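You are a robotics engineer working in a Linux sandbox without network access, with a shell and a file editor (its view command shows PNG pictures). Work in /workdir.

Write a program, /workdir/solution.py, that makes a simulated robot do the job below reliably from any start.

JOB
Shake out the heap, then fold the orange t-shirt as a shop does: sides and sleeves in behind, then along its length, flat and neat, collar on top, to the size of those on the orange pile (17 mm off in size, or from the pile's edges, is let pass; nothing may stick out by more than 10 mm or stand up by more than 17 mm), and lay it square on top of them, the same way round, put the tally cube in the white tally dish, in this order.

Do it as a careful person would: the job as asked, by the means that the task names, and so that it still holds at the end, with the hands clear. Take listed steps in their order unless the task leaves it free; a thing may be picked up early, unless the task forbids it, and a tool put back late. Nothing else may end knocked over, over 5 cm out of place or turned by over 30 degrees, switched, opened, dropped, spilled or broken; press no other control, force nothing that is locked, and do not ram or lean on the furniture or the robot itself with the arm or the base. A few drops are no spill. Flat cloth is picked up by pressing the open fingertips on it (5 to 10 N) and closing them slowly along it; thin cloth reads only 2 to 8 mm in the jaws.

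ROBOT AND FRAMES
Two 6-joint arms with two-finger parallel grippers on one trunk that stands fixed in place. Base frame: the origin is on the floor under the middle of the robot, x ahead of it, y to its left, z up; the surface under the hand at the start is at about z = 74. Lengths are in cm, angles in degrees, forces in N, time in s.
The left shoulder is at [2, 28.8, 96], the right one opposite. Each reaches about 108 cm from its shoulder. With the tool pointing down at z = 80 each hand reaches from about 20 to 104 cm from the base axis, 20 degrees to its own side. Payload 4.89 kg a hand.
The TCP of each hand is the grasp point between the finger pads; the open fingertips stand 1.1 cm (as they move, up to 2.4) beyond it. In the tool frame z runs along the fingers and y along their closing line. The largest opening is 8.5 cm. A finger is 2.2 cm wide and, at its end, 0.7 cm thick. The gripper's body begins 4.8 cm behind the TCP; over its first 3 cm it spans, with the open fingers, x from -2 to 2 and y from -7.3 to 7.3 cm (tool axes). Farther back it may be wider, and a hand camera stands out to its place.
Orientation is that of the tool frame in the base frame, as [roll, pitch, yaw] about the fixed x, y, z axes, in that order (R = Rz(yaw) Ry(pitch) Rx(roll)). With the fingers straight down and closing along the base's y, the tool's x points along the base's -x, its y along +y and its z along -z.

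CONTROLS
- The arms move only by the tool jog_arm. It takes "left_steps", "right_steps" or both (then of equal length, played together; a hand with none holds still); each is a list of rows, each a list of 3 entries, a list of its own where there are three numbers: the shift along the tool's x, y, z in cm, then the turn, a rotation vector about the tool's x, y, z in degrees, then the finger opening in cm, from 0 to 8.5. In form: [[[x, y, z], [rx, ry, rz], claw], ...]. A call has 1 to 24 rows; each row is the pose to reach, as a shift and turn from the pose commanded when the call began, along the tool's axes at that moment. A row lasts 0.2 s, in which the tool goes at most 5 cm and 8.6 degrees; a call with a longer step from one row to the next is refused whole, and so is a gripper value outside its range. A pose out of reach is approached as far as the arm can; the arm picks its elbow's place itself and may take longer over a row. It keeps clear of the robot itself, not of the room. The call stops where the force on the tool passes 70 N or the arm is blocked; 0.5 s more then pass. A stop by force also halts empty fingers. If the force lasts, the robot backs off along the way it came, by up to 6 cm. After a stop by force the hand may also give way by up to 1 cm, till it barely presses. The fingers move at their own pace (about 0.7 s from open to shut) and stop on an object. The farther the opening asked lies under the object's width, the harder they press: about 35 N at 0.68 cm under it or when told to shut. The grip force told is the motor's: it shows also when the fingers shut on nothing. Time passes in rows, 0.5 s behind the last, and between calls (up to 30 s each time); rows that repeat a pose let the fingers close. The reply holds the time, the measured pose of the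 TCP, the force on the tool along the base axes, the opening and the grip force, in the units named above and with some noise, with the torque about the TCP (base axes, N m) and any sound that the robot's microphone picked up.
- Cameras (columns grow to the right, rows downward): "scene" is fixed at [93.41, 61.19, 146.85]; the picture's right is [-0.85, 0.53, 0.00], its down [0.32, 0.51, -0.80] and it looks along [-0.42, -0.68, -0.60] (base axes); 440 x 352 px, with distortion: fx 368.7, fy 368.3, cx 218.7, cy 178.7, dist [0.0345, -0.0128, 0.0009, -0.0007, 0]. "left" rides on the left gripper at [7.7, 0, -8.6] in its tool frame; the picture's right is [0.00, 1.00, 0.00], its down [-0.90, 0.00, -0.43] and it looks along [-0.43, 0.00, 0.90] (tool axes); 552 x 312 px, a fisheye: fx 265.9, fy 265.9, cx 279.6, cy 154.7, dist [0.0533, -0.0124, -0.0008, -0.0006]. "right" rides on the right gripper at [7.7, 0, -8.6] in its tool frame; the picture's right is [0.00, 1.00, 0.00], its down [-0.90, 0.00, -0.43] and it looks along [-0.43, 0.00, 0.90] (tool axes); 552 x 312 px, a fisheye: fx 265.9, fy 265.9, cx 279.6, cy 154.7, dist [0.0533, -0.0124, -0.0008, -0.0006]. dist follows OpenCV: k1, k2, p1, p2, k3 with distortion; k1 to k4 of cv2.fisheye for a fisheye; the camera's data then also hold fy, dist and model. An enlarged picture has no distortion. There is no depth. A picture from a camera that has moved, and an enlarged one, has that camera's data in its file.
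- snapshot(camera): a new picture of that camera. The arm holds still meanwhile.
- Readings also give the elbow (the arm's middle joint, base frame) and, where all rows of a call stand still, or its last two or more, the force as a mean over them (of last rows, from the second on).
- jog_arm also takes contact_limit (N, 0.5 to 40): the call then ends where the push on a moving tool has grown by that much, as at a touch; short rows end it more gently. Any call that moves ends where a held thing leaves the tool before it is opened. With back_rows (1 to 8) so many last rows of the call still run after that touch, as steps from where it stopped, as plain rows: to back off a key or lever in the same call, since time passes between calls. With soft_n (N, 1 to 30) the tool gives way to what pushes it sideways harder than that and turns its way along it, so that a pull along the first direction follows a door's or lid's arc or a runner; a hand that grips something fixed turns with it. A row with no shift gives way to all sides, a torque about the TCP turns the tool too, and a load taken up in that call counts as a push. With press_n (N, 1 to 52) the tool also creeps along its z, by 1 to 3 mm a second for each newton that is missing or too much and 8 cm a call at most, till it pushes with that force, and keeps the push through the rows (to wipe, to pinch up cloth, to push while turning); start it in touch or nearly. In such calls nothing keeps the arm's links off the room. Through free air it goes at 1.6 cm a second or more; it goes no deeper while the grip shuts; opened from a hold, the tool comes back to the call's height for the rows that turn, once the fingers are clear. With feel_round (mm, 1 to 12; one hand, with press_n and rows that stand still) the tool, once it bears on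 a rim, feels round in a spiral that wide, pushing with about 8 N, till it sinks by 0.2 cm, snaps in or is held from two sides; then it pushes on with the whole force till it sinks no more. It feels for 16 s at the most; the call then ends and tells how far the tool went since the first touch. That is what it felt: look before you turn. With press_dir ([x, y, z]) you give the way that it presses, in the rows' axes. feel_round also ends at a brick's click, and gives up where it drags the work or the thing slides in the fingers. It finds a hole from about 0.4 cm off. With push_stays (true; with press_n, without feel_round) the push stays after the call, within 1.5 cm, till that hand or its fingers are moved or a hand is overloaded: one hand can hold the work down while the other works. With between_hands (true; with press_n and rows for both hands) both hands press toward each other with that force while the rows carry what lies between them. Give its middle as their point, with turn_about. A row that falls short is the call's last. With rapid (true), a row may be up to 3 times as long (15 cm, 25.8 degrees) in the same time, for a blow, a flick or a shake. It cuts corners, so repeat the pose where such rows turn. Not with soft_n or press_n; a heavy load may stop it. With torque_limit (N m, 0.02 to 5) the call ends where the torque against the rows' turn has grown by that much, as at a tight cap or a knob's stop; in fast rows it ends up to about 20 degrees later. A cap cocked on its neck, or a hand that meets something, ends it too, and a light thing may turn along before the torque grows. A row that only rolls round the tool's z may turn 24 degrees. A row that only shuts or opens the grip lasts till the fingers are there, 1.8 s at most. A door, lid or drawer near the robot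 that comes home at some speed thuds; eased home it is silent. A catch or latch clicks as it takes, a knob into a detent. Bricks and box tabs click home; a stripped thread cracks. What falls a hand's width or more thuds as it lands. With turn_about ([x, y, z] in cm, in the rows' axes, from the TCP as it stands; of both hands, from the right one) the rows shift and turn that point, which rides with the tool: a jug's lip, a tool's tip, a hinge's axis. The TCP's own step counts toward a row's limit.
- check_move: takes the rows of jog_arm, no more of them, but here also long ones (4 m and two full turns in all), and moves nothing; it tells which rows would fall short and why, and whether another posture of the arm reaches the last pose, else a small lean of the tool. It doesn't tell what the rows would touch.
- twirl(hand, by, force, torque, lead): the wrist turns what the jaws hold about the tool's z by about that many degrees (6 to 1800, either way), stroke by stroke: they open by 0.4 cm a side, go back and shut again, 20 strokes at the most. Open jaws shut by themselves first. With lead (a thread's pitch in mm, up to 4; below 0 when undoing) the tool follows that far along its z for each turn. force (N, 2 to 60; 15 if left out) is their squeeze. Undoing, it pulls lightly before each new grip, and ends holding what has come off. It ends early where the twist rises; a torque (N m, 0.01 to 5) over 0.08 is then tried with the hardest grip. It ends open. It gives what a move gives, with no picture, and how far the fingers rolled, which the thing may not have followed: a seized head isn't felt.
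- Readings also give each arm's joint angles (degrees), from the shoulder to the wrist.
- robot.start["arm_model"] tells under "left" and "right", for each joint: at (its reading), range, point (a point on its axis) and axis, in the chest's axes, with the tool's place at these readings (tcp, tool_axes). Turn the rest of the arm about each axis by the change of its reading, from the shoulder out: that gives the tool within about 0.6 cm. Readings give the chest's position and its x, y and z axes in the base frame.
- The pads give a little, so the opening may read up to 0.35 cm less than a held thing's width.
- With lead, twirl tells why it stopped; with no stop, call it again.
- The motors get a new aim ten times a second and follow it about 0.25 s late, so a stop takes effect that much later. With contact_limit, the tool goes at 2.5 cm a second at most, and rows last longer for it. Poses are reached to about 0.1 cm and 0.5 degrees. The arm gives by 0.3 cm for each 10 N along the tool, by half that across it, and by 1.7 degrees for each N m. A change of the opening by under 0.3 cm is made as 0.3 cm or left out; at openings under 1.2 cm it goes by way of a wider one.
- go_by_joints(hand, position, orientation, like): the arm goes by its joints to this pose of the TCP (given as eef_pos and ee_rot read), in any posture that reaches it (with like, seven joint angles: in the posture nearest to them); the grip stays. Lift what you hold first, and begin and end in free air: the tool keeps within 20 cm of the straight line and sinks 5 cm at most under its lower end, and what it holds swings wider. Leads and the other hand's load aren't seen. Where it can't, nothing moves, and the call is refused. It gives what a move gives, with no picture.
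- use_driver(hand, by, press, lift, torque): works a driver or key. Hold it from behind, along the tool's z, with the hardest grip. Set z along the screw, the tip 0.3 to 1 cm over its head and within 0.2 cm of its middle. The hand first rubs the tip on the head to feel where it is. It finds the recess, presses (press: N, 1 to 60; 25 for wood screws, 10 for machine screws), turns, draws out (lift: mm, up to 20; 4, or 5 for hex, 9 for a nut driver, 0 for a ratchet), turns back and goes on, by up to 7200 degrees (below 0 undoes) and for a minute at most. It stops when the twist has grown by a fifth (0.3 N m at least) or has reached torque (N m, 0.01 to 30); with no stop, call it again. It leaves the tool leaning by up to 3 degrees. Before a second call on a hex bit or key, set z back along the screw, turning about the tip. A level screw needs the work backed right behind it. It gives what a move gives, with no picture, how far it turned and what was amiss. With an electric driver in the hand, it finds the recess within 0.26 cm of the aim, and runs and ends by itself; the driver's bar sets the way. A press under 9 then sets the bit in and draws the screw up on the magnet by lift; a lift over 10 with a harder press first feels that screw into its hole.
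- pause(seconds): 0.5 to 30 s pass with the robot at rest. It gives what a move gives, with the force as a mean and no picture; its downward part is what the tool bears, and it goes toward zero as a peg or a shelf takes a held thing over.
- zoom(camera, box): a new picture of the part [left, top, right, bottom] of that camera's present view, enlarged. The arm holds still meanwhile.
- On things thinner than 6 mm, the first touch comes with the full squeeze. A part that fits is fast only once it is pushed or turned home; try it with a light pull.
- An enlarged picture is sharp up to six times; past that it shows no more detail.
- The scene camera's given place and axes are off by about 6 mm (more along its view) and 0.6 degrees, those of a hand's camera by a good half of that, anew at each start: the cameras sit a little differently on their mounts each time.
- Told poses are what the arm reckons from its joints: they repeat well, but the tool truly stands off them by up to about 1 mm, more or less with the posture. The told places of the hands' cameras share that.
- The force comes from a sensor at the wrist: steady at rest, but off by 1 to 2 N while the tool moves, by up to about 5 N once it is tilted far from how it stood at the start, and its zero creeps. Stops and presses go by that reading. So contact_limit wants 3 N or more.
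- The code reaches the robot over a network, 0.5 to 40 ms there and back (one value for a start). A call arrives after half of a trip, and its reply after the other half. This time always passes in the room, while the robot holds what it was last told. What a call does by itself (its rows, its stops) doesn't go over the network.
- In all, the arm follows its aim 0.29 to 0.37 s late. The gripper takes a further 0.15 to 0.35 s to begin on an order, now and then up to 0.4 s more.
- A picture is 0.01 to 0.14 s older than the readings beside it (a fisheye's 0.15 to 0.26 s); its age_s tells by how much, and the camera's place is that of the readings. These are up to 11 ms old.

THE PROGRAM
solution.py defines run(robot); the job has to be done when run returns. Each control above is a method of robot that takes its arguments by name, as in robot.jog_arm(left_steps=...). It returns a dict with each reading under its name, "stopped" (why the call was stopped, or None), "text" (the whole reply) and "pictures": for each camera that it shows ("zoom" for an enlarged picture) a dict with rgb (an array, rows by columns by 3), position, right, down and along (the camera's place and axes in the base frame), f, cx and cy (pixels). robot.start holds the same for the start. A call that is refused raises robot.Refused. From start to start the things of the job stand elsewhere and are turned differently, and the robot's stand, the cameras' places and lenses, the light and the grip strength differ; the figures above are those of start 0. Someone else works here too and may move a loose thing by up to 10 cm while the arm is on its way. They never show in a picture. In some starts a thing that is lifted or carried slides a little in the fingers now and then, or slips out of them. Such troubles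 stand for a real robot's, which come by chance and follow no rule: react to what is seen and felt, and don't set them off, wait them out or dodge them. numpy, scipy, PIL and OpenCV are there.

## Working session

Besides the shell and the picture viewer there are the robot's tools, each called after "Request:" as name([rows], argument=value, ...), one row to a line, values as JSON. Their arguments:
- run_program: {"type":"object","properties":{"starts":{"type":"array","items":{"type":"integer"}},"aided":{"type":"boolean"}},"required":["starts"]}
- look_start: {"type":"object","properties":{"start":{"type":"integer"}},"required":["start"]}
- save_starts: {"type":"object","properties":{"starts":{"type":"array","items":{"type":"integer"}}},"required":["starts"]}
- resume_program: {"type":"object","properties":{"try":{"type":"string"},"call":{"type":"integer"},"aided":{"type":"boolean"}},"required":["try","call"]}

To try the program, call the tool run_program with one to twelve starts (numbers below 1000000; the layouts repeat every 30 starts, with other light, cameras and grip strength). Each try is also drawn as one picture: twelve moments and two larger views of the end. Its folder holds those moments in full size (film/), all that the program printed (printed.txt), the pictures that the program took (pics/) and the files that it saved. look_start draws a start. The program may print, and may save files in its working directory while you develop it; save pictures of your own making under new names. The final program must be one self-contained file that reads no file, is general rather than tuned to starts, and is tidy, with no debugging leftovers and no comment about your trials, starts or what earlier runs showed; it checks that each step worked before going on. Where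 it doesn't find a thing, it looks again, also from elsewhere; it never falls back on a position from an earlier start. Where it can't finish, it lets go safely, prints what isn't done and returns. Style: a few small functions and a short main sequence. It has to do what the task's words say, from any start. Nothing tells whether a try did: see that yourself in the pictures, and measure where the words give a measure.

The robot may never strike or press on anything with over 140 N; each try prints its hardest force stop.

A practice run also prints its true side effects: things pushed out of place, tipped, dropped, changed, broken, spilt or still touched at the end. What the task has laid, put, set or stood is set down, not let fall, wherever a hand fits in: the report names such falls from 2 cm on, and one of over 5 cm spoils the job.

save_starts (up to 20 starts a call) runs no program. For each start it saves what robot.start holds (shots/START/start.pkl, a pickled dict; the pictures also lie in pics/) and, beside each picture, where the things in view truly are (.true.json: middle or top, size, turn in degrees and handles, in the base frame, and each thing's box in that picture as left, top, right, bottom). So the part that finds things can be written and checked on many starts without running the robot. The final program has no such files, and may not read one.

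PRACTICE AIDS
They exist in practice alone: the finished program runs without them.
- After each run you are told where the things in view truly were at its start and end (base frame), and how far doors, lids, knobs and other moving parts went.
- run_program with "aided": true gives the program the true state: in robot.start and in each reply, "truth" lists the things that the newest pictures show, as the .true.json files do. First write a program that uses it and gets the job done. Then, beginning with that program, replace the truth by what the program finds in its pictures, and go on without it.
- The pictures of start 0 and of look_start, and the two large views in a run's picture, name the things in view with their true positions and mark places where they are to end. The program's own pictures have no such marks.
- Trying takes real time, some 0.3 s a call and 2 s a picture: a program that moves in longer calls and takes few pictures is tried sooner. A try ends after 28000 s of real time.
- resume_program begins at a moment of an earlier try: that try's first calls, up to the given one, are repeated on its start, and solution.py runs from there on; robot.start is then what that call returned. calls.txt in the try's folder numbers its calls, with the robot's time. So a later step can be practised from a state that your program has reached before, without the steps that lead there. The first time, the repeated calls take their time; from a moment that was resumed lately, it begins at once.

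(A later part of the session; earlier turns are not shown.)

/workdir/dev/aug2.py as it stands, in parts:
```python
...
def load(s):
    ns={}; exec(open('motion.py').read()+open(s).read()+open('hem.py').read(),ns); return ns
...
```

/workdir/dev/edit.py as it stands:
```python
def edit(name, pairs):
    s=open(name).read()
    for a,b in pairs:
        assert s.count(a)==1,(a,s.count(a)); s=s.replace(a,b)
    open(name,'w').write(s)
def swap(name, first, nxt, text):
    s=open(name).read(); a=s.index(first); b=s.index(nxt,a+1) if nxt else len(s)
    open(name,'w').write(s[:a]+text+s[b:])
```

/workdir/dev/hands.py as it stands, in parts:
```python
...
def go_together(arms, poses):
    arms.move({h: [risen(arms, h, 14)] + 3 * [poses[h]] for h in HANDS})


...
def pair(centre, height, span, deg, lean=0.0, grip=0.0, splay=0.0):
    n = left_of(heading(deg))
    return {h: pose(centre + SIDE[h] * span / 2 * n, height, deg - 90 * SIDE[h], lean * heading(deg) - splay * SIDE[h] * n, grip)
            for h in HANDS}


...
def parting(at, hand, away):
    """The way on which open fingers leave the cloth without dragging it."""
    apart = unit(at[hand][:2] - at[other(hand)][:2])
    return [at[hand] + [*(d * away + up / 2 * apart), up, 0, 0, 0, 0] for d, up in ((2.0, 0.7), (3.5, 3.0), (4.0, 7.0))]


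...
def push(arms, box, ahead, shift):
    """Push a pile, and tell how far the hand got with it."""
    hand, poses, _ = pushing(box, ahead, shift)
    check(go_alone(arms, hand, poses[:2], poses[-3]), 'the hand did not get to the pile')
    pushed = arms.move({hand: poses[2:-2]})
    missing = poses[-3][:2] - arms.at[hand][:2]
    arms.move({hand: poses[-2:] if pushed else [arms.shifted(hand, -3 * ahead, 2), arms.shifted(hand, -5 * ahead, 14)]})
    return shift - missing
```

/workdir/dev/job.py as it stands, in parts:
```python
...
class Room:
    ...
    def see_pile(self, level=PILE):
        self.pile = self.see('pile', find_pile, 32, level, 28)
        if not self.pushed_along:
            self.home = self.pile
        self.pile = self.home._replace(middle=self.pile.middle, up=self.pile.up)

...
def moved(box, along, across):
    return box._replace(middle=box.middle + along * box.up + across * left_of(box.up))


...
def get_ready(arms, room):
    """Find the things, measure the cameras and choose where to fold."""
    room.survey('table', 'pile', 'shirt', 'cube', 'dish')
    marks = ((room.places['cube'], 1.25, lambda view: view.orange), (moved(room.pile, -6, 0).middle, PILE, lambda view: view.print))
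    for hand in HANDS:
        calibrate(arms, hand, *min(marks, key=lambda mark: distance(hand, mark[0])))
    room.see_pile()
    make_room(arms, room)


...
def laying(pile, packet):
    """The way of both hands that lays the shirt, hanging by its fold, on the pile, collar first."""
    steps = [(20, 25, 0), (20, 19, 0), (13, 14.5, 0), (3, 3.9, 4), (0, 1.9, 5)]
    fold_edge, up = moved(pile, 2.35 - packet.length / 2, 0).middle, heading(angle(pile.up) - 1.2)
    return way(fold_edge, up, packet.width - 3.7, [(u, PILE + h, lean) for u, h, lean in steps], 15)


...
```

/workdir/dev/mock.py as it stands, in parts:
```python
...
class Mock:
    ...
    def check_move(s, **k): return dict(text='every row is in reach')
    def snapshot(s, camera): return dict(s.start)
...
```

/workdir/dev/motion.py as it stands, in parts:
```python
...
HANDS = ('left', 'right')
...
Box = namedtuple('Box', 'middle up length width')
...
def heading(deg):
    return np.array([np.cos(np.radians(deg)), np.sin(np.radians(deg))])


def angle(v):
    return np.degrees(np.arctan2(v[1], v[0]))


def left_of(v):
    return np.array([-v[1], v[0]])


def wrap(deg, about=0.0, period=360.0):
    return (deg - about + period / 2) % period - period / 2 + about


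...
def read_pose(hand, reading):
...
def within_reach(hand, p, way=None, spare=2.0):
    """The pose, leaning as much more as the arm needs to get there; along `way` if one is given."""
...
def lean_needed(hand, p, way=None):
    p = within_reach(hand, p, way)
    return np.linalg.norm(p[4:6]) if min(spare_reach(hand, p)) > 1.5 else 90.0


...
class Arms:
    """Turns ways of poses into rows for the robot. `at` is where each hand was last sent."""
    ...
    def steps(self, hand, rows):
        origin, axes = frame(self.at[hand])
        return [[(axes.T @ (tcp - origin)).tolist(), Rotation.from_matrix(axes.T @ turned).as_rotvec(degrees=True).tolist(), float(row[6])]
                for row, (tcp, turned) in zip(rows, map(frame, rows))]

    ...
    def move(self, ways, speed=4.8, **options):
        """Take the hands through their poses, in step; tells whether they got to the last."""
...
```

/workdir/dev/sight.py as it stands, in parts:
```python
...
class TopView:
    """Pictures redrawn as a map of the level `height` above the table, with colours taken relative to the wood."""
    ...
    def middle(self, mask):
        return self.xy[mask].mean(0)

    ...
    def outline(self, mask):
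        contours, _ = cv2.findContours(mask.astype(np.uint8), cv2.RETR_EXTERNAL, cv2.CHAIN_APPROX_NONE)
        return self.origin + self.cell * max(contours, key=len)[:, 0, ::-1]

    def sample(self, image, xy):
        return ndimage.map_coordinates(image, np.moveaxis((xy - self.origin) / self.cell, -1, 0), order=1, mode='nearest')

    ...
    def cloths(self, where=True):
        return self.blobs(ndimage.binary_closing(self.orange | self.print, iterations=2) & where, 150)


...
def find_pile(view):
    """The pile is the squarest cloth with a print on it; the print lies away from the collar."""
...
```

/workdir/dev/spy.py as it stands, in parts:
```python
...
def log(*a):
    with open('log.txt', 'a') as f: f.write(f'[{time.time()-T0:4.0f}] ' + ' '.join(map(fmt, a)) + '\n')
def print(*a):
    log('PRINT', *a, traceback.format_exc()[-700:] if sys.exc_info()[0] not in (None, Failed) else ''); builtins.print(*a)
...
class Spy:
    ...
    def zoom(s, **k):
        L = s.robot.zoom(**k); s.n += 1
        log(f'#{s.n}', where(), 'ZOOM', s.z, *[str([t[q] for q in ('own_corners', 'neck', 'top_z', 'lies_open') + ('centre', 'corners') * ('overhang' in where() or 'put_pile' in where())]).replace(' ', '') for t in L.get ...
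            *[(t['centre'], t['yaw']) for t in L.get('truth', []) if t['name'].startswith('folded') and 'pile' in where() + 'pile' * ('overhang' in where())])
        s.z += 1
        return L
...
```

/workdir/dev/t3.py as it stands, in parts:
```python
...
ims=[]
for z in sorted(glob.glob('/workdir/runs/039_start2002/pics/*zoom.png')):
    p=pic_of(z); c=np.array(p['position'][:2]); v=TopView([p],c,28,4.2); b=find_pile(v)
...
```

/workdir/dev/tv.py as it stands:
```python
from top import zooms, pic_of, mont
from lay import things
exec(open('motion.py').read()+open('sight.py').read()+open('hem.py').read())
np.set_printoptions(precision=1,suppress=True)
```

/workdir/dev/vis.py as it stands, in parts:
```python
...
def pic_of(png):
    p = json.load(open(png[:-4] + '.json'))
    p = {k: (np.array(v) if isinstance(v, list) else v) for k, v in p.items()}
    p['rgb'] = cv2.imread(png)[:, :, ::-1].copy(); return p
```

```bash
cd /workdir/runs; for d in 03[1358]_*; do s=${d##*start}; echo "$d L$((s%30)) $(grep 'shift_into_reach' $d/log.txt | grep ' = ' | sed 's/.*shift_into_reach//' | tr '\n' '|') stops:$(grep -c 'STOP.*force' $d/log.txt)"; done | sort -k2,2V; grep -h STOP 03[1358]_*/log.txt | grep -v "shake_out\|move_cube\|empty_hands" | cut -c1-250
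```

```text
031_start1200 L0  0 21| 0 21| 0 0| stops:1
033_start1260 L0  0 24| 0 24| 0 0| stops:1
033_start1261 L1  0 9| 0 9| 0 0| stops:2
035_start1291 L1  0 9| 0 12| 0 0| stops:2
033_start1262 L2  0 18| 0 18| 0 0| stops:2
035_start1293 L3  0 0| 0 0| stops:2
033_start1264 L4  0 21| 0 21| 0 0| stops:1
035_start1294 L4  0 21| 0 21| 0 0| stops:1
031_start1205 L5  0 0| 0 0| stops:2
035_start1295 L5  0 0| 0 0| stops:2
031_start1206 L6  0 6| 0 6| 0 0| stops:2
033_start1266 L6  0 6| 0 6| 0 0| stops:2
031_start1207 L7  0 0| 0 0| stops:2
038_start1327 L7  0 0| 0 0| stops:2
031_start1208 L8  0 0| 0 0| stops:3
033_start1268 L8  0 0| 0 0| stops:2
035_start1298 L8  stops:2
038_start1298 L8  0 0| 0 0| stops:2
038_start1328 L8  0 0| 0 0| stops:2
038_start1358 L8  0 0| 0 0| stops:2
038_start1388 L8  0 0| 0 0| stops:2
035_start1299 L9  0 0| 0 0| stops:2
038_start1331 L11  0 0| 0 0| stops:2
038_start1332 L12  0 6| 0 6| 0 0| stops:2
031_start1213 L13  0 0| 0 0| stops:9
033_start1273 L13  0 0| 0 0| stops:2
035_start1303 L13  0 0| 0 0| stops:2
038_start1333 L13  0 0| 0 0| stops:1
038_start1334 L14  0 0| 0 0| stops:2
035_start1305 L15  0 9| 0 9| 0 0| stops:2
038_start1336 L16  0 0| 0 0| stops:2
031_start1217 L17  0 0| 0 0| stops:2
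038_start1337 L17  stops:0
031_start1218 L18  0 9| 0 12| 0 0| stops:2
033_start1278 L18  0 9| 0 9| 0 0| stops:2
031_start1220 L20  0 21| 0 21| 0 0| stops:3
033_start1280 L20  0 21| 0 21| 0 0| stops:2
035_start1310 L20  0 24| 0 24| 0 0| stops:2
038_start1341 L21  0 0| 0 0| stops:2
033_start1282 L22  0 6| 0 6| 0 6| 0 0| stops:1
035_start1313 L23  0 0| 0 0| stops:2
031_start1226 L26  10 45| 10 45| 0 0| stops:1
033_start1286 L26  10 33| 10 33| 10 0| 0 0| stops:1
033_start1287 L27  0 9| 0 9| 0 0| stops:2
035_start1317 L27  0 9| 0 9| 0 0| stops:1
031_start1228 L28  0 0| 0 0| stops:2
031_start1229 L29  0 0| 0 0| stops:2
035_start1319 L29  0 0| 0 0| stops:2
[1528] #84 stack/turn_round/slide t 186.0 r [63.5, -0.5, 6.8, 99.3, 0.2, -0.1] F[0.2, 0.3, -0.5] w8.53 STOP stopped in row 2 (right hand): the held thing left the tool; the commanded pose is now the measured one
[1643] #82 stack/turn_round/slide t 177.4 l [57.9, 4.6, 6.8, 100.3, -0.0, 0.1] F[0.1, 0.4, 0.5] w8.5 STOP stopped in row 2 (left hand): the held thing left the tool; the commanded pose is now the measured one
[1638] #81 stack/turn_round/slide t 174.2 l [51.1, 8.6, 6.8, 101.6, -0.1, -0.1] F[0.1, 0.4, 0.3] w8.47 STOP stopped in row 2 (left hand): the held thing left the tool; the commanded pose is now the measured one
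[1683] #81 stack/turn_round/slide t 180.5 l [55.7, 14.1, 6.8, 98.9, 0.2, -0.1] F[-0.1, 0.1, 0.2] w8.51 STOP stopped in row 2 (left hand): the held thing left the tool; the commanded pose is now the measured one
[2092] #96 stack/turn_round/slide t 222.2 l [60.0, 19.0, 6.7, 99.7, -0.2, -0.3] F[-0.2, 0.4, -0.6] w8.52 STOP stopped in row 2 (left hand): the held thing left the tool; the commanded pose is now the measured one
[1518] #82 stack/turn_round/slide t 169.7 l [51.2, 0.7, 6.8, 99.5, -0.0, -0.3] F[0.2, 0.9, -0.3] w8.53 STOP stopped in row 2 (left hand): the held thing left the tool; the commanded pose is now the measured one
[1697] #94 stack/turn_round/slide t 192.0 l [74.4, 6.4, 6.5, 98.6, 0.4, 0.2] F[-0.8, -0.3, -0.8] w8.51 STOP stopped in row 2 (left hand): the held thing left the tool; the commanded pose is now the measured one
[1462] #83 stack/turn_round/slide t 176.3 r [50.5, -3.5, 6.8, 97.8, -0.2, 0.1] F[-0.5, 0.1, 0.5] w8.53 STOP stopped in row 2 (right hand): the held thing left the tool; the commanded pose is now the measured one
[1544] #82 stack/turn_round/slide t 177.7 l [56.3, 9.0, 6.6, 102.3, 0.1, -0.6] F[-0.3, 0.3, -0.8] w8.53 STOP stopped in row 2 (left hand): the held thing left the tool; the commanded pose is now the measured one
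[1826] #84 stack/turn_round/slide t 187.0 r [63.4, 2.3, 6.8, 102.8, -0.0, 0.2] F[0.3, 1.0, 0.0] w8.52 STOP stopped in row 2 (right hand): the held thing left the tool; the commanded pose is now the measured one
[2195] #91 stack/turn_round/slide t 196.5 l [74.4, 2.9, 6.8, 101.8, -0.0, 0.1] F[-0.4, 0.3, -0.4] w8.52 STOP stopped in row 2 (left hand): the held thing left the tool; the commanded pose is now the measured one
[2088] #91 stack/turn_round/slide t 195.3 l [73.7, 5.7, 6.8, 103.7, -0.0, -0.2] F[0.0, -0.5, 0.2] w8.51 STOP stopped in row 2 (left hand): the held thing left the tool; the commanded pose is now the measured one
[1762] #81 stack/turn_round/slide t 178.4 l [50.4, 7.6, 6.8, 101.4, -0.0, 0.1] F[0.1, -0.4, -0.2] w8.49 STOP stopped in row 2 (left hand): the held thing left the tool; the commanded pose is now the measured one
[1637] #80 stack/turn_round/slide t 171.2 l [74.4, 6.5, 7.1, 3.9, -0.1, -0.0] F[0.0, -0.5, -0.3] w8.51 STOP stopped in row 2 (left hand): the held thing left the tool; the commanded pose is now the measured one
[1951] #91 stack/turn_round/slide t 188.7 l [74.4, 6.4, 6.8, 103.9, 0.3, 0.1] F[0.1, -0.1, -0.1] w8.51 STOP stopped in row 2 (left hand): the held thing left the tool; the commanded pose is now the measured one
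[1913] #85 stack/turn_round/slide t 186.2 r [61.7, -7.5, 6.5, 100.7, 0.1, -0.2] F[-0.2, -0.3, -0.6] w8.48 STOP stopped in row 2 (right hand): the held thing left the tool; the commanded pose is now the measured one
[1628] #81 stack/turn_round/slide t 172.9 l [70.1, 1.2, 7.0, 0.9, -0.3, -0.1] F[0.8, 0.0, -0.8] w8.51 STOP stopped in row 2 (left hand): the held thing left the tool; the commanded pose is now the measured one
[1953] #92 stack/turn_round/slide t 190.3 l [70.3, 1.3, 6.7, 100.8, 0.1, 0.0] F[0.7, -0.2, -0.5] w8.51 STOP stopped in row 2 (left hand): the held thing left the tool; the commanded pose is now the measured one
[1971] #79 stack/turn_round/slide t 173.9 l [74.4, 2.7, 7.1, 1.2, 0.2, -0.1] F[0.3, -0.4, -1.0] w8.53 STOP stopped in row 2 (left hand): the held thing left the tool; the commanded pose is now the measured one
[2422] #90 stack/turn_round/slide t 191.6 l [74.4, 2.9, 6.7, 101.3, 0.2, -0.1] F[0.3, 0.1, -1.1] w8.53 STOP stopped in row 2 (left hand): the held thing left the tool; the commanded pose is now the measured one
[2145] #84 stack/turn_round/slide t 178.6 l [65.6, 1.9, 6.7, 100.0, -0.3, -0.2] F[0.5, 0.2, -0.3] w8.47 STOP stopped in row 2 (left hand): the held thing left the tool; the commanded pose is now the measured one
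[2007] #84 stack/turn_round/slide t 179.2 r [61.0, -10.9, 6.8, 95.9, 0.0, -0.2] F[0.3, 0.1, -0.5] w8.5 STOP stopped in row 2 (right hand): the held thing left the tool; the commanded pose is now the measured one
[2083] #83 stack/turn_round/slide t 176.6 l [57.5, 4.6, 6.5, 100.5, 0.2, -0.1] F[-1.2, 0.1, 0.4] w8.47 STOP stopped in row 2 (left hand): the held thing left the tool; the commanded pose is now the measured one
[2072] #81 stack/turn_round/slide t 172.5 l [55.9, 15.0, 6.8, 101.8, 0.0, -0.1] F[0.0, 0.2, -0.5] w8.48 STOP stopped in row 2 (left hand): the held thing left the tool; the commanded pose is now the measured one
[2335] #105 stack/turn_round/slide t 233.0 l [66.9, 24.0, 6.7, 108.8, 0.0, -0.1] F[-1.1, -0.5, 0.0] w8.51 STOP stopped in row 2 (left hand): the held thing left the tool; the commanded pose is now the measured one
[2106] #85 stack/turn_round/slide t 185.0 r [66.1, -0.5, 6.7, 101.1, 0.0, -0.1] F[-0.8, -0.3, -0.7] w8.48 STOP stopped in row 2 (right hand): the held thing left the tool; the commanded pose is now the measured one
[1986] #82 stack/turn_round/slide t 180.7 l [74.1, 9.1, 7.0, 1.0, 0.2, -0.1] F[0.1, 0.5, -0.7] w8.52 STOP stopped in row 2 (left hand): the held thing left the tool; the commanded pose is now the measured one
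[2469] #93 stack/turn_round/slide t 198.3 l [74.1, 9.1, 6.8, 100.7, 0.2, 0.1] F[0.1, 0.4, 0.0] w8.52 STOP stopped in row 2 (left hand): the held thing left the tool; the commanded pose is now the measured one
[2052] #83 stack/turn_round/slide t 182.9 l [65.6, 3.3, 6.8, 100.9, 0.1, 0.2] F[-0.3, -1.2, -0.4] w8.47 STOP stopped in row 2 (left hand): the held thing left the tool; the commanded pose is now the measured one
[1919] #82 stack/turn_round/slide t 172.6 l [70.8, 1.1, 6.8, 1.8, 0.4, 0.2] F[0.2, 0.4, -0.1] w8.52 STOP stopped in row 2 (left hand): the held thing left the tool; the commanded pose is now the measured one
[2343] #93 stack/turn_round/slide t 189.8 l [70.6, 1.0, 6.9, 101.5, 0.1, -0.2] F[0.2, -0.5, 0.2] w8.52 STOP stopped in row 2 (left hand): the held thing left the tool; the commanded pose is now the measured one
[2037] #81 stack/turn_round/slide t 178.4 l [55.7, 15.8, 6.7, 104.3, -0.0, -0.0] F[0.0, -0.5, -1.6] w8.52 STOP stopped in row 2 (left hand): the held thing left the tool; the commanded pose is now the measured one
[1527] #97 stack/turn_round/slide t 205.7 l [61.0, 18.1, 6.6, 101.8, -0.1, 0.1] F[1.2, 0.7, -0.5] w8.5 STOP stopped in row 2 (left hand): the held thing left the tool; the commanded pose is now the measured one
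[1392] #82 stack/turn_round/slide t 178.8 l [64.1, 2.8, 6.8, 99.0, 0.2, -0.1] F[-0.4, 0.5, 0.0] w8.48 STOP stopped in row 2 (left hand): the held thing left the tool; the commanded pose is now the measured one
[1591] #82 stack/turn_round/slide t 185.2 l [65.7, 0.4, 6.7, 101.8, 0.0, -0.2] F[-0.2, 0.4, 0.1] w8.51 STOP stopped in row 2 (left hand): the held thing left the tool; the commanded pose is now the measured one
[1675] #103 stack/turn_round/slide t 231.5 l [66.4, 23.7, 7.0, 104.6, 0.2, -0.1] F[0.0, -0.5, 0.0] w8.51 STOP stopped in row 2 (left hand): the held thing left the tool; the commanded pose is now the measured one
[1539] #83 stack/turn_round/slide t 183.4 l [66.0, 1.0, 6.8, 102.1, -0.2, 0.2] F[-1.3, -0.2, -0.2] w8.53 STOP stopped in row 2 (left hand): the held thing left the tool; the commanded pose is now the measured one
[1577] #91 stack/turn_round/slide t 190.0 l [70.6, 7.0, 6.8, 102.8, 0.2, 0.0] F[0.5, 0.0, -0.4] w8.52 STOP stopped in row 2 (left hand): the held thing left the tool; the commanded pose is now the measured one
```

```bash
cd /workdir/dev; cat b.sh; cat > e8.py <<'E'

def run(robot):
    arms = Arms(robot); arms.wall = 108
    go_together(arms, pair(np.array([53.7, -7.5]), 29, 24, 0, grip=4.5, splay=15))
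    packet = Box(0, 0, 22.0, 18.0)
    home = Box(np.array([58.9, -58.7]), heading(24.5), 21.3, 17.3)
    said = set()
    for along in (0, 5, 10):
        for deg in (20, 24.5, 28.5, 32):
            row = []
            for across in (0, 3, 6, 9, 12, 15, 18, 24):
                pile = moved(home, along, across)._replace(up=heading(deg))
                ways = laying(pile, packet); ends = {h: p[-1] for h, p in ways.items()}
                lean = max(lean_needed(h, p) for h in HANDS for p in ways[h])
                full = {h: ways[h] + parting(ends, h, -pile.up) for h in HANDS}
                t = robot.check_move(**{h + '_steps': arms.steps(h, [within_reach(h, p) for p in poses]) for h, poses in full.items()})['text']
                row.append(f"{lean:3.0f}{'X' if 'fall short' in t else ' '}")
                if 'fall short' in t and lean < 47: log(along, deg, across, t.replace('\n', ' ')[:420])
            log('GRID', along, deg, ' '.join(row))
E
./b.sh e8.py
```

```text
#!/bin/bash
cd /workdir/dev; cat motion.py sight.py hem.py hands.py job.py "$@" spy.py > /workdir/solution.py; python3 -m pyflakes /workdir/solution.py 2>/dev/null | head
```

Request:
run_program(starts=[22], aided=true)

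```text
start 22: the program ran to its end; ended at 6 s after 97 calls; force stops 0; side effects: none; picture: runs/040_start22/film.png
truly, at the start (base frame, cm): orange t-shirt middle [63.5, -3.5, 77.2], its own corners (two of the hem, then the upper outer ends) [[70.9, -6.2, 74.1], [63.9, -4.1, 74.1], [62.7, 7.5, 74.1], [65.6, -12.7, 74.1]], the middle of its top edge [56.6, 1.8, 74.5], 20% lying open; tally cube middle [57.6, 20.7, 75.2], turned 88.0 degrees; white tally dish top [83.1, -69.8, 74.3], turned -11.0 degrees; folded orange t-shirt middle [58.9, -58.8, 77.1], turned -66.0 degrees; folded orange t-shirt middle [59.7, -58.2, 75.0], turned -68.0 degrees; white tally dish middle [83.1, -69.8, 75.7], turned -11.0 degrees
truly, at the end (base frame, cm): orange t-shirt middle [63.5, -3.5, 77.2], its own corners (two of the hem, then the upper outer ends) [[70.9, -6.2, 74.1], [63.9, -4.1, 74.1], [62.7, 7.5, 74.1], [65.6, -12.7, 74.1]], the middle of its top edge [56.6, 1.8, 74.5], 20% lying open; tally cube middle [57.6, 20.7, 75.2], turned 88.0 degrees; white tally dish top [83.1, -69.8, 74.3], turned -11.0 degrees
```

```bash
cd /workdir/runs; grep GRID 040_start22/log.txt; grep -v GRID 040_start22/log.txt | cut -c1-420 | head -30
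```

```text
[   6] GRID 0 20  75   52   42   35   28   22   16   16 
[   9] GRID 0 24.5  64   49   40   32   26   20   16   16 
[  12] GRID 0 28.5  58X  46X  37X  30   24   18   16   16 
[  15] GRID 0 32  59X  43X  35X  28X  22   16X  16   16 
[  18] GRID 5 20  90   57   46   37   30   24   19   16 
[  21] GRID 5 24.5  75   52   42   35   28   22   16   16 
[  24] GRID 5 28.5  65   49   40   33   26   20   16   16 
[  27] GRID 5 32  59   46   38   31   24   18   16   16 
[  30] GRID 10 20  90X  66   50   41   34   27   21   16 
[  33] GRID 10 24.5  90   58   46   38   31   25   19   16 
[  36] GRID 10 28.5  90   54   43   36   29   23   17   16 
[  38] GRID 10 32  71   51   41   34   27   21   16   16 
[   3] #1  t 3.8 l [53.7, 4.5, 28.9, -90.0, -0.1, -15.1] F[0.5, 0.0, -0.1] w4.52 r [53.6, -19.6, 29.0, 89.8, -0.2, 14.9] F[-1.2, -1.0, -1.0] w4.52 
[  10] 0 28.5 3 left hand would fall short: row 8 (row 8: the arm would meet the other arm; short by 3.0 cm and 3.0 degrees; another posture of the arm reaches the last pose)
[  10] 0 28.5 6 left hand would fall short: row 8 (row 8: the arm would meet the other arm; short by 4.5 cm and 4.0 degrees; another posture of the arm reaches the last pose) right hand would fall short: row 8 (row 8: the arm would meet the other arm; short by 2.0 cm and 0.0 degrees; another posture of the arm reaches the last pose)
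[  13] 0 32 3 left hand would fall short: row 8 (row 8: the arm would meet the other arm; short by 3.5 cm and 4.0 degrees; another posture of the arm reaches the last pose)
[  13] 0 32 6 left hand would fall short: row 7, 8 (row 7: the arm would meet the other arm; short by 0.9 cm and 1.0 degrees; another posture of the arm reaches the last pose) right hand would fall short: row 8 (row 8: the arm would meet the other arm; short by 3.4 cm and 0.0 degrees; another posture of the arm reaches the last pose)
[  14] 0 32 9 left hand would fall short: row 7, 8 (row 7: the arm would meet the other arm; short by 1.1 cm and 1.0 degrees; another posture of the arm reaches the last pose) right hand would fall short: row 7, 8 (row 7: the arm would meet the other arm; short by 0.7 cm and 0.0 degrees; another posture of the arm reaches the last pose)
[  15] 0 32 15 left hand would fall short: row 7 (row 7: the arm would meet the other arm; short by 0.5 cm and 0.0 degrees; another posture of the arm reaches the last pose)
```

```bash
cd /workdir/dev; cat > e9.py <<'E'

def run(robot):
    log(robot.start['text'])
    log([ (t['name'], t.get('centre'), t.get('yaw')) for t in robot.start.get('truth', [])])
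    log({h: read_pose(h, robot.start) for h in HANDS})
    robot.snapshot(camera='scene'); robot.snapshot(camera='right')
    robot.zoom(camera='scene', box=[60, 60, 220, 188])
E
./b.sh e9.py
```

```text
(no output)
```

Request:
resume_program(try="039_start2002", call=123, aided=true)

```text
start 2002: the program ran to its end; ended at 270 s after 3 calls; force stops 1, the hardest at 70 N; side effects: child tee pile was pushed out of place; picture: runs/041_start2002/film.png
truly, at the start (base frame, cm): orange t-shirt middle [63.5, -3.5, 77.2], its own corners (two of the hem, then the upper outer ends) [[70.9, -6.2, 74.1], [63.9, -4.1, 74.1], [62.7, 7.5, 74.1], [65.6, -12.7, 74.1]], the middle of its top edge [56.6, 1.8, 74.5], 20% lying open; tally cube middle [57.6, 20.7, 75.2], turned 88.0 degrees; white tally dish top [83.1, -69.8, 74.3], turned -11.0 degrees; folded orange t-shirt middle [58.9, -58.8, 77.1], turned -66.0 degrees; folded orange t-shirt middle [59.7, -58.2, 75.0], turned -68.0 degrees
truly, at the end (base frame, cm): orange t-shirt middle [62.9, -6.0, 75.3], its own corners (two of the hem, then the upper outer ends) [[52.0, -3.0, 74.5], [53.1, -9.6, 74.5], [63.1, -13.4, 75.5], [62.1, -5.2, 76.2]], the middle of its top edge [52.2, -6.6, 74.2], 27% lying open; tally cube middle [57.6, 20.7, 75.2], turned 88.0 degrees; white tally dish top [83.1, -69.8, 74.3], turned -11.0 degrees; folded orange t-shirt middle [55.9, -51.2, 75.0], turned -68.0 degrees; folded orange t-shirt middle [55.2, -51.1, 77.1], turned -67.0 degrees; white tally dish middle [83.1, -69.8, 75.7], turned -11.0 degrees
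```

```bash
cd /workdir/runs; cat 041*/log.txt; ls 041*/pics | tail
```

```text
[ 616] t: 269.8
left_eef_pos: [38.04, 10.05, 101.4]
left_ee_rot: [-179.9, -0.2, 135.1]
left_contact_force: [-0.1, -0.7, 0.9]
left_torque: [0.11, -0.01, -0.01]
left_width: 3.97
left_gripper_force: 0.0
left_joint angles: [27.7, -5.0, 0.0, 113.9, 108.7, 90.0, -17.2]
left_elbow: [2.41, 43.11, 138.28]
right_eef_pos: [50.69, -41.38, 75.72]
right_ee_rot: [-179.7, 17.9, 114.6]
right_contact_force: [0.2, -0.1, 0.2]
right_torque: [0.04, 0.04, 0.0]
right_width: 8.53
right_gripper_force: 0.0
right_joint angles: [-8.4, 25.5, 0.0, 136.6, 171.9, 105.1, 55.7]
right_elbow: [24.18, -43.99, 134.39]
right joints allow a turn about the tool's z of: [120.0, -230.0]
chest position: [-0.02, 0.03, 95.99]
chest axes: [[1.0, 0.0, 0.0001], [0.0, 1.0, -0.0003], [-0.0001, 0.0003, 1.0]]
stops so far: 1, the hardest at 70 N
stopped in row 5 (right hand): the force on the tool passed its limit at 70 N (the readings are from after the stop); the commanded pose is now the measured one
[ 616] [('orange t-shirt', [62.9, -6.0, 75.3], None), ('tally cube', [57.6, 20.7, 75.2], 88.0), ('white tally dish', None, -11.0), ('folded orange t-shirt', [55.9, -51.2, 75.0], -68.0), ('folded orange t-shirt', [55.2, -51.1, 77.1], -67.0), ('white tally dish', [83.1, -69.8, 75.7], -11.0)]
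[ 616] {'left': array([ 38.03147955,  10.05282362,  25.10001752, -44.89982547,
        -0.21225512,   0.07034004,   3.97      ]), 'right': array([ 50.9733236 , -42.02776173,  -0.46863713, -65.44724711,
         7.17409815, -16.40211475,   8.5       ])}
[ 618] #1  ZOOM 0 [[[52.0,-3.0,74.5],[53.1,-9.6,74.5],[63.1,-13.4,75.5],[62.1,-5.2,76.2]],[52.2,-6.6,74.2],78.1,0.27]
153_scene.json
153_scene.png
154_right.json
154_right.png
155_zoom.json
155_zoom.png
```

```bash
cd /workdir/dev; cat > t4.py <<'E'
import cv2,numpy as np
d='/workdir/runs/041_start2002/pics/'
a=[cv2.imread(d+f) for f in ('153_scene.png','154_right.png','155_zoom.png')]
cv2.imwrite('/workdir/m.png',np.hstack([cv2.resize(x,(int(x.shape[1]*480/x.shape[0]),480)) for x in a]))
E
python3 t4.py
```

```text
(no output)
```

View /workdir/m.png

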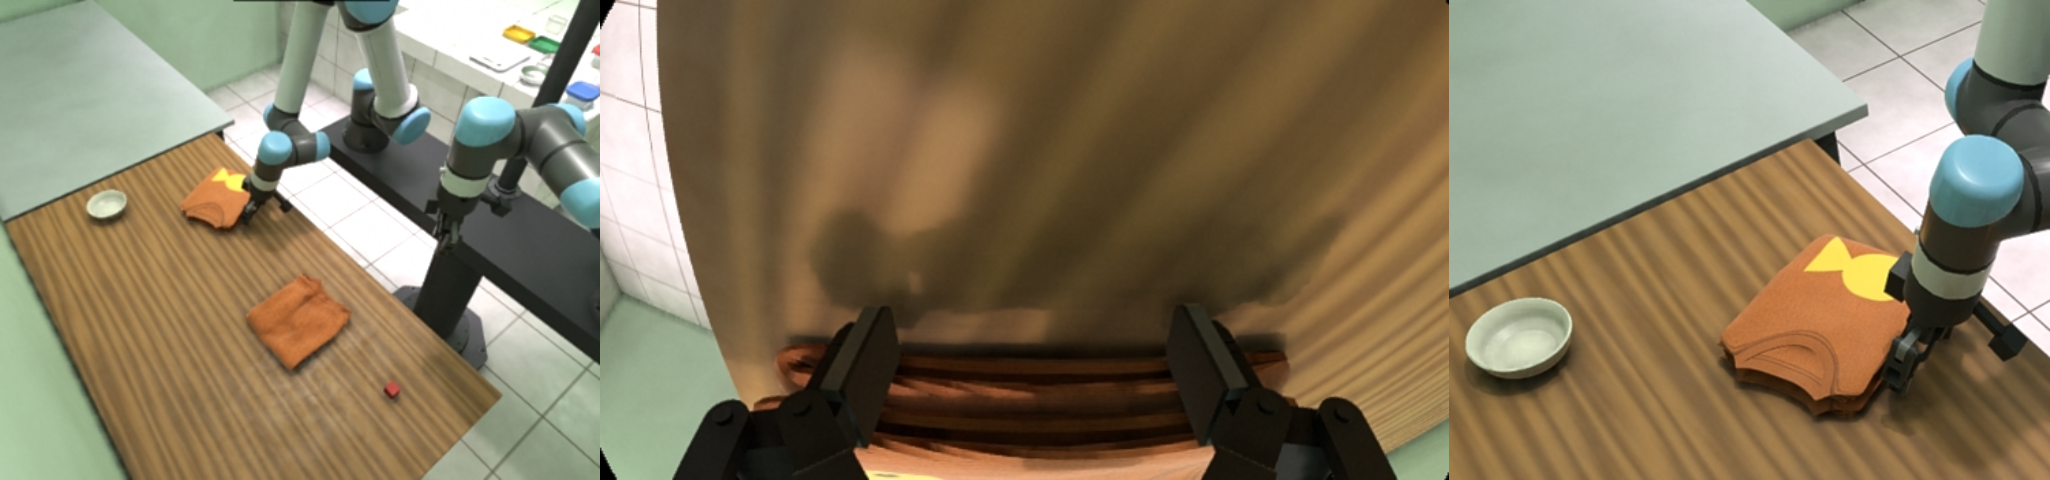

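```bash
cd /workdir/dev
cat > /tmp/e.py <<'E'
from edit import *
edit('hands.py', [("pushed = arms.move({hand: poses[2:-2]})", "pushed = arms.move({hand: poses[2:-2]}, speed=2)")])
edit('job.py', [("""    room.see_pile()
    for _ in range(3):
        shift = shift_into_reach""", """    room.see_pile()
    for _ in range(6):
        shift = shift_into_reach""")])
E
PYTHONPATH=. python3 /tmp/e.py
cat > un.py <<'E'
# look at the results of tries without the spy: last view straight down on the pile, with the outline of the pile as it was seen before stacking
exec(open('tv.py').read())
import glob,sys
ims=[]
for d in sorted(glob.glob(f'/workdir/runs/{sys.argv[1]}_start*')):
    if len(sys.argv)>2 and d.split('start')[1] not in sys.argv[2:]: continue
    zs=sorted(glob.glob(d+'/pics/*zoom.png')); seen=[]
    for z in zs[8:]:
        p=pic_of(z); c=np.array(p['position'][:2])
        if not 74+39<p['position'][2]<74+44.5: continue
        b=find_pile(TopView([p],c,28,4.2))
        if b is not None and np.linalg.norm(b.middle-c)<9: seen.append((z,p,b))
    # the first view in which the top has grown is the one after stacking
    k=next((i for i in range(1,len(seen)) if seen[i][2].width>seen[0][2].width+0.7),None)
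    if k is None: print(d,'no stack seen'); continue
    pile=seen[k-1][2]; p=seen[k][1]
    res=0.08; g=np.arange(-16,16,res); U,N=np.meshgrid(-g,-g,indexing='ij')
    xy=pile.middle+U[...,None]*pile.up+N[...,None]*left_of(pile.up)
    ray=np.dstack([xy,np.full(U.shape,74+5.5)])-p['position']; s=p['f']/(ray@p['along'])
    im=cv2.remap(p['rgb'],np.float32(ray@p['right']*s+p['cx']),np.float32(ray@p['down']*s+p['cy']),cv2.INTER_LINEAR)[:,:,::-1].copy()
    px=lambda u,n:(int((16-n)/res),int((16-u)/res))
    cv2.rectangle(im,px(11.45,9.45),px(-11.45,-9.45),(255,255,255),1)
    v=TopView([p],pile.middle,28,5.5); t=find_pile(v); o=t.middle-pile.middle
    m=max(v.cloths(),key=lambda m:v.sample(m.astype(float),pile.middle[None])[0]); ol=v.outline(m)-pile.middle
    u,n=ol@pile.up,ol@left_of(pile.up)
    print(d[-14:],f'size {t.length:.1f} x {t.width:.1f}  off {o@pile.up:.1f} {o@left_of(pile.up):.1f}  turn {wrap(angle(t.up)-angle(pile.up)):.1f}  u {u.min():.1f}..{u.max():.1f} n {n.min():.1f}..{n.max():.1f}')
    cv2.putText(im,d.split('start')[1],(5,18),0,0.6,(255,255,255),2); ims.append(im)
while len(ims)%4: ims.append(ims[0]*0)
cv2.imwrite('/workdir/m.png',np.vstack([np.hstack(ims[i:i+4]) for i in range(0,len(ims),4)]))
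E
python3 un.py 039
```

```text
/039_start1337 size 24.0 x 18.4  off -0.2 0.4  turn 2.0  u -12.2..12.1 n -9.7..10.1
/039_start2000 size 22.9 x 18.1  off -0.2 -0.1  turn -0.9  u -11.8..11.4 n -9.7..9.2
/039_start2001 size 23.4 x 19.2  off 0.0 -0.3  turn -0.8  u -11.9..11.9 n -10.1..9.6
/workdir/runs/039_start2002 no stack seen
/039_start2003 size 23.4 x 18.3  off -0.1 -0.0  turn -0.4  u -12.0..11.7 n -9.8..9.5
/039_start2004 size 23.0 x 17.6  off -0.1 0.0  turn 1.5  u -11.8..11.7 n -9.0..9.1
/039_start2005 size 23.0 x 17.7  off -0.5 0.1  turn 0.7  u -12.0..11.2 n -9.2..9.3
/039_start2006 size 24.1 x 18.7  off -0.3 -0.2  turn 0.1  u -12.4..11.9 n -9.9..9.5
/039_start2007 size 23.4 x 18.1  off -0.1 0.0  turn 0.4  u -11.9..11.8 n -9.6..9.8
/039_start2008 size 24.2 x 18.8  off -0.3 0.4  turn 0.2  u -12.4..11.9 n -9.4..10.3
/039_start2009 size 23.4 x 18.5  off -0.1 0.1  turn 0.8  u -11.8..11.9 n -9.5..10.1
/039_start2010 size 23.2 x 18.0  off -0.1 -0.1  turn 1.1  u -11.8..11.8 n -9.4..9.3
```

View /workdir/m.png

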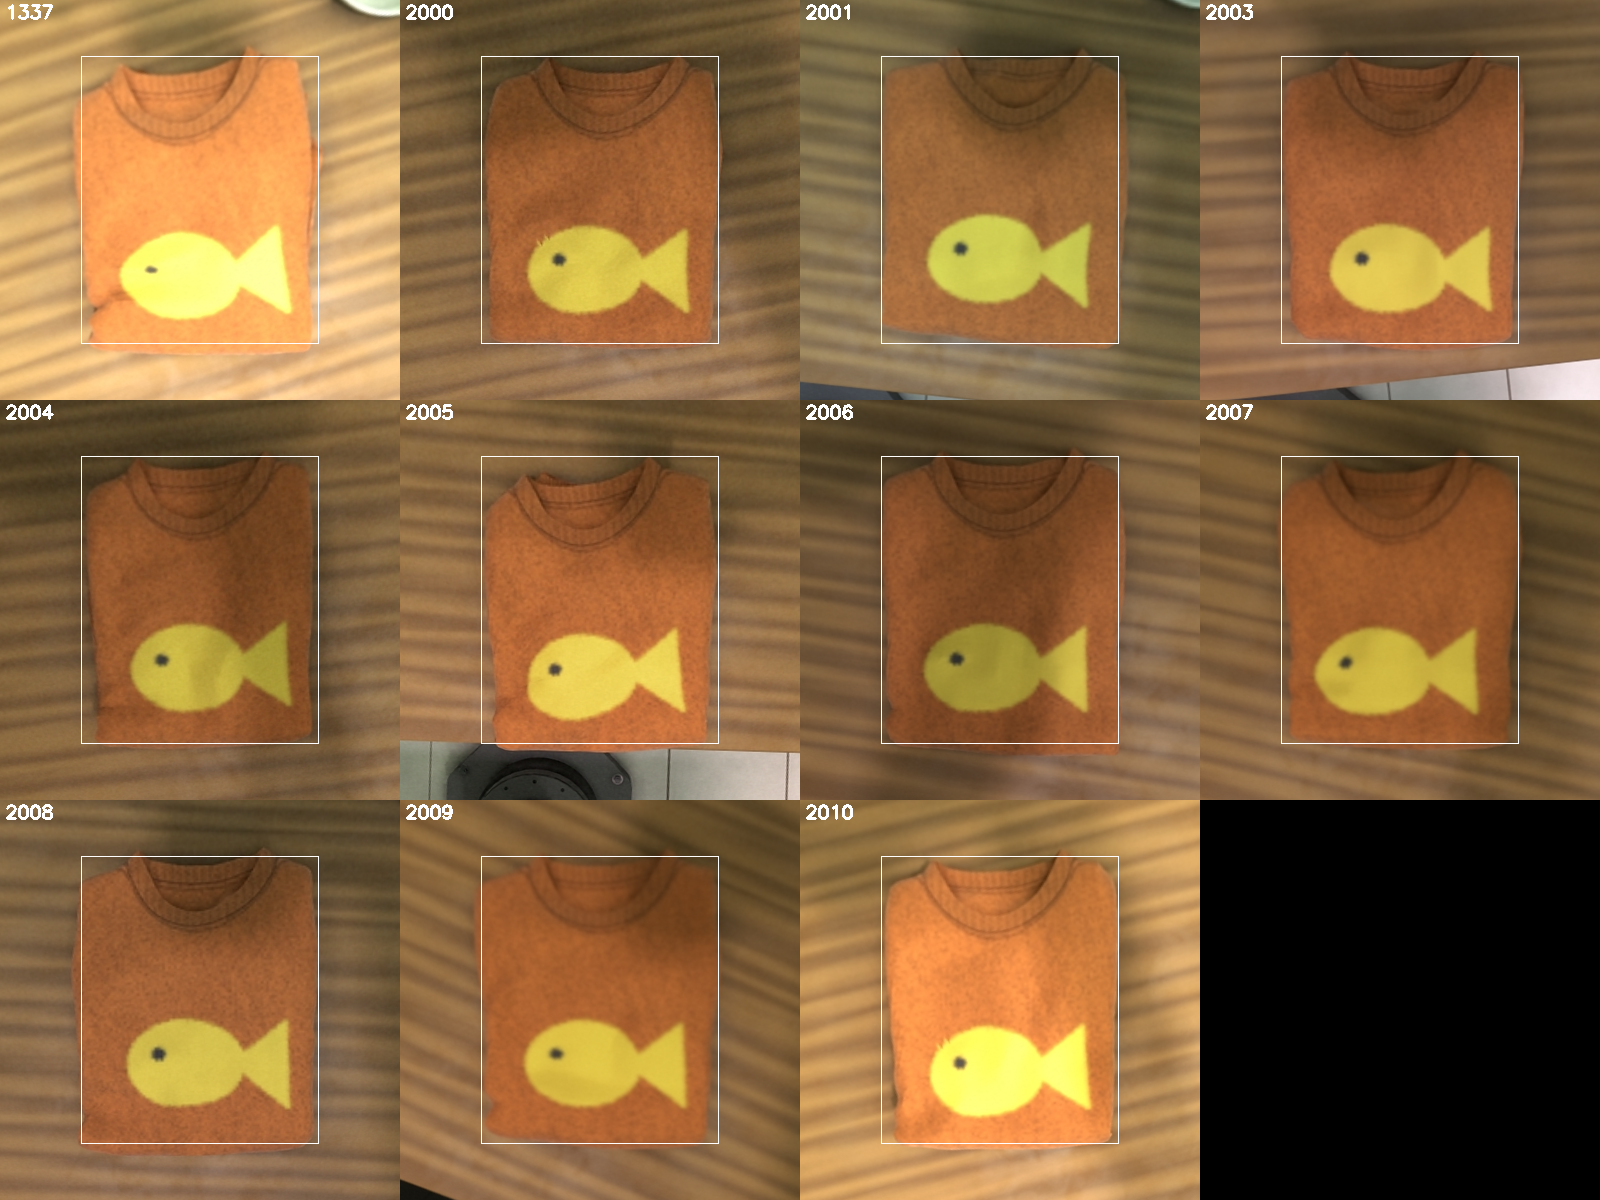

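```bash
cd /workdir/dev; python3 - <<'E'
import json
for s in (22,1,5):
    T=json.load(open(f'/workdir/shots/{s}/pics/000_scene.true.json'))
    for t in T['things']:
        if 'shirt' in t['name']: print({k:v for k,v in t.items() if k!='box'})
E
cat fin.py; python3 fin.py 038 1298 1327 1328 1331 1332 1333 1334 1336 1341 1358 1388; python3 un.py 038
```

```text
{'name': 'orange t-shirt', 'centre': [63.5, -3.5, 77.2], 'corners': [[56.0, 4.3, 74.2], [66.2, -15.4, 74.4], [70.8, -12.1, 74.3], [63.6, 9.2, 74.8]], 'top_z': 85.1, 'own_corners': [[70.9, -6.2, 74.1], [63.9, -4.1, 74.1], [62.7, 7.5, 74.1], [65.6, -12.7, 74.1]], 'lies_open': 0.2, 'neck': [56.6, 1.8, 74.5]}
{'name': 'folded orange t-shirt', 'centre': [58.9, -58.8, 77.1], 'size': [18.9, 22.9, 2.1], 'yaw': -66.0, 'tilt': 0, 'foot_top_z': [76.1, 78.2]}
{'name': 'folded orange t-shirt', 'centre': [59.7, -58.2, 75.0], 'size': [18.9, 22.9, 2.1], 'yaw': -68.0, 'tilt': 0, 'foot_top_z': [73.8, 76.2]}
{'name': 'orange t-shirt', 'centre': [85.4, 5.0, 77.2], 'corners': [[77.4, 12.3, 74.2], [89.1, -6.6, 74.3], [93.4, -2.9, 74.3], [84.5, 17.7, 74.8]], 'top_z': 85.1, 'own_corners': [[93.1, 3.0, 74.1], [86.0, 4.5, 74.1], [83.8, 16.0, 74.1], [88.3, -4.0, 74.1]], 'lies_open': 0.21, 'neck': [78.2, 9.7, 74.5]}
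{'name': 'folded orange t-shirt', 'centre': [71.3, -33.9, 77.1], 'size': [18.9, 22.9, 2.1], 'yaw': -107.0, 'tilt': 0, 'foot_top_z': [76.1, 78.2]}
{'name': 'folded orange t-shirt', 'centre': [72.3, -33.7, 75.0], 'size': [18.9, 22.9, 2.1], 'yaw': -109.0, 'tilt': 0, 'foot_top_z': [73.8, 76.2]}
{'name': 'orange t-shirt', 'centre': [47.2, 6.9, 77.2], 'corners': [[36.6, 9.2, 74.2], [56.2, -1.3, 74.3], [58.1, 4.0, 74.3], [40.1, 17.5, 74.8]], 'top_z': 85.1, 'own_corners': [[54.8, 9.0, 74.1], [47.9, 6.7, 74.1], [40.3, 15.6, 74.1], [54.1, 0.5, 74.1]], 'lies_open': 0.21, 'neck': [38.6, 7.4, 74.5]}
{'name': 'folded orange t-shirt', 'centre': [45.5, -32.0, 77.1], 'size': [18.9, 22.9, 2.1], 'yaw': -79.0, 'tilt': 0, 'foot_top_z': [76.1, 78.2]}
{'name': 'folded orange t-shirt', 'centre': [46.6, -30.8, 75.0], 'size': [18.9, 22.9, 2.1], 'yaw': -82.0, 'tilt': 0, 'foot_top_z': [73.8, 76.2]}
import re,sys,numpy as np
np.set_printoptions(precision=1,suppress=True,linewidth=200)
run=sys.argv[1]; A=[]
for s in sys.argv[2:]:
    L=open(f'/workdir/runs/{run}_start{s}/log.txt').read().split('\n'); pk=[]; out=None
    for i,l in enumerate(L):
        if 'see_packet' in l and 'ZOOM' in l and 'fit_box' in L[i+1]: pk.append('x'.join('%.1f'%float(x) for x in L[i+1].split()[-2:]))
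        if 'ZOOM' in l and re.search('overhang|inspect',l):
            T=sorted([(eval(a),float(b)) for a,b in re.findall(r'\((\[[^\]]*\]) (-?[\d.]+)\)',l)],key=lambda t:-t[0][2])
            m=re.search(r'ZOOM \d+ (\[\S*\])',l)
            if not T or not m: continue
            own,nk,top,op,ce,C=eval(m.group(1))
            c=np.array(T[0][0][:2]); a=np.radians(T[0][1]+90); R=np.array([[np.cos(a),np.sin(a)],[-np.sin(a),np.cos(a)]])
            C=(np.array(C)[:,:2]-c)@R.T; near,far=C[C[:,0]<0],C[C[:,0]>0]; lf,rt=C[C[:,1]>0],C[C[:,1]<0]
            near,far=near[np.argsort(-near[:,1])],far[np.argsort(-far[:,1])]
            v=np.r_[near.ravel(),far.ravel(),R@(np.array(nk[:2])-c),R@(np.array(ce[:2])-c),top]
            out=f'near {near.ravel()} far {far.ravel()} nk {R@(np.array(nk[:2])-c)} mid {R@(np.array(ce[:2])-c)} top {top}'
    if out: A.append(v)
    print(s,*pk,out)
print(np.mean(A,0),np.std(A,0),sep='\n')
1298 22.0x17.4 21.2x17.1 near [-11.4   7.6 -10.1  -8.8] far [ 9.5  9.  11.3 -8.3] nk [11.   0.4] mid [-1.1 -0.1] top 81.5
1327 22.1x18.0 21.6x17.7 near [-10.6   9.1 -11.3  -8.7] far [ 9.9  9.1 10.6 -8.7] nk [10.7 -0.8] mid [-1.4 -0.2] top 81.4
1328 21.5x17.5 20.9x17.2 near [-11.5   7.8 -10.8  -8.5] far [ 9.7  7.2 10.8 -8.5] nk [10.5  0.3] mid [-1.4 -0.4] top 81.2
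1331 21.6x18.0 21.7x18.0 near [-11.    8.4 -11.3  -8.8] far [10.3  7.3  9.9 -9.5] nk [10.4 -1.7] mid [-1.6 -0.7] top 81.5
1332 21.7x18.4 21.2x18.2 near [-10.6   8.9 -11.7  -9.2] far [ 8.8  9.6 10.4 -7.9] nk [10.1  1. ] mid [-1.9 -0.4] top 81.8
1333 21.8x16.9 21.4x16.8 near [-10.3   8.3 -11.   -7.8] far [10.8  7.7 10.2 -9.9] nk [11.1 -1.3] mid [-0.8 -0.3] top 81.5
1334 21.7x18.1 21.5x17.8 near [-11.    8.2 -11.8  -7.8] far [ 9.1  8.9 10.3 -8.5] nk [10.2 -0.7] mid [-1.6 -0.1] top 81.5
1336 21.5x17.8 21.1x17.8 near [-10.7   9.2 -10.6  -9. ] far [ 9.5  7.9 10.8 -7.8] nk [10.4 -0.2] mid [-1.3 -0.2] top 81.3
1341 21.6x18.3 21.9x17.9 near [-11.5   8.1 -11.4  -9.1] far [ 9.2  8.8 11.  -8. ] nk [10.4 -0.1] mid [-1.9 -0.4] top 81.4
1358 21.5x17.5 21.0x17.5 near [-10.9   9.3 -11.7  -7.7] far [ 8.8  9.   9.7 -7.7] nk [9.5 1. ] mid [-2.2  0.3] top 81.4
1388 21.6x18.4 21.0x18.2 near [-10.7   8.9 -11.1  -9. ] far [ 9.3  9.4 11.3 -8. ] nk [10.9 -0.2] mid [-1.4  0.2] top 81.4
[-10.9   8.5 -11.2  -8.6   9.5   8.5  10.6  -8.4  10.5  -0.2  -1.5  -0.2  81.4]
[0.4 0.6 0.5 0.5 0.6 0.8 0.5 0.7 0.4 0.8 0.4 0.3 0.1]
/038_start1298 size 23.8 x 15.8  off 0.6 19.6  turn 1.9  u -11.6..12.9 n 11.2..28.0
/038_start1327 size 23.3 x 17.9  off -0.2 -0.1  turn -2.5  u -12.0..11.6 n -9.9..9.3
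/038_start1328 size 23.2 x 17.7  off -0.0 -0.3  turn -0.7  u -11.7..11.8 n -9.7..8.9
/038_start1331 size 23.8 x 18.5  off -0.2 -0.6  turn -1.2  u -12.3..12.0 n -10.5..8.8
/038_start1332 size 23.0 x 18.2  off -0.5 0.1  turn 0.8  u -12.0..11.3 n -9.3..9.4
/038_start1333 size 23.1 x 18.6  off 0.1 -0.5  turn -3.4  u -11.6..12.0 n -10.3..9.4
/038_start1334 size 22.9 x 18.0  off -0.2 0.1  turn -1.8  u -11.8..11.3 n -9.4..9.4
/038_start1336 size 23.0 x 17.7  off 0.1 -0.0  turn -2.3  u -11.6..11.5 n -9.5..9.1
/workdir/runs/038_start1337 no stack seen
/038_start1341 size 23.5 x 17.8  off -0.3 -0.5  turn 0.5  u -12.1..11.7 n -9.7..8.6
/038_start1358 size 23.1 x 17.8  off -0.9 0.4  turn 0.7  u -12.5..11.1 n -9.1..9.6
/038_start1388 size 23.8 x 18.8  off -0.3 0.5  turn 0.9  u -12.3..11.7 n -9.4..10.2
```

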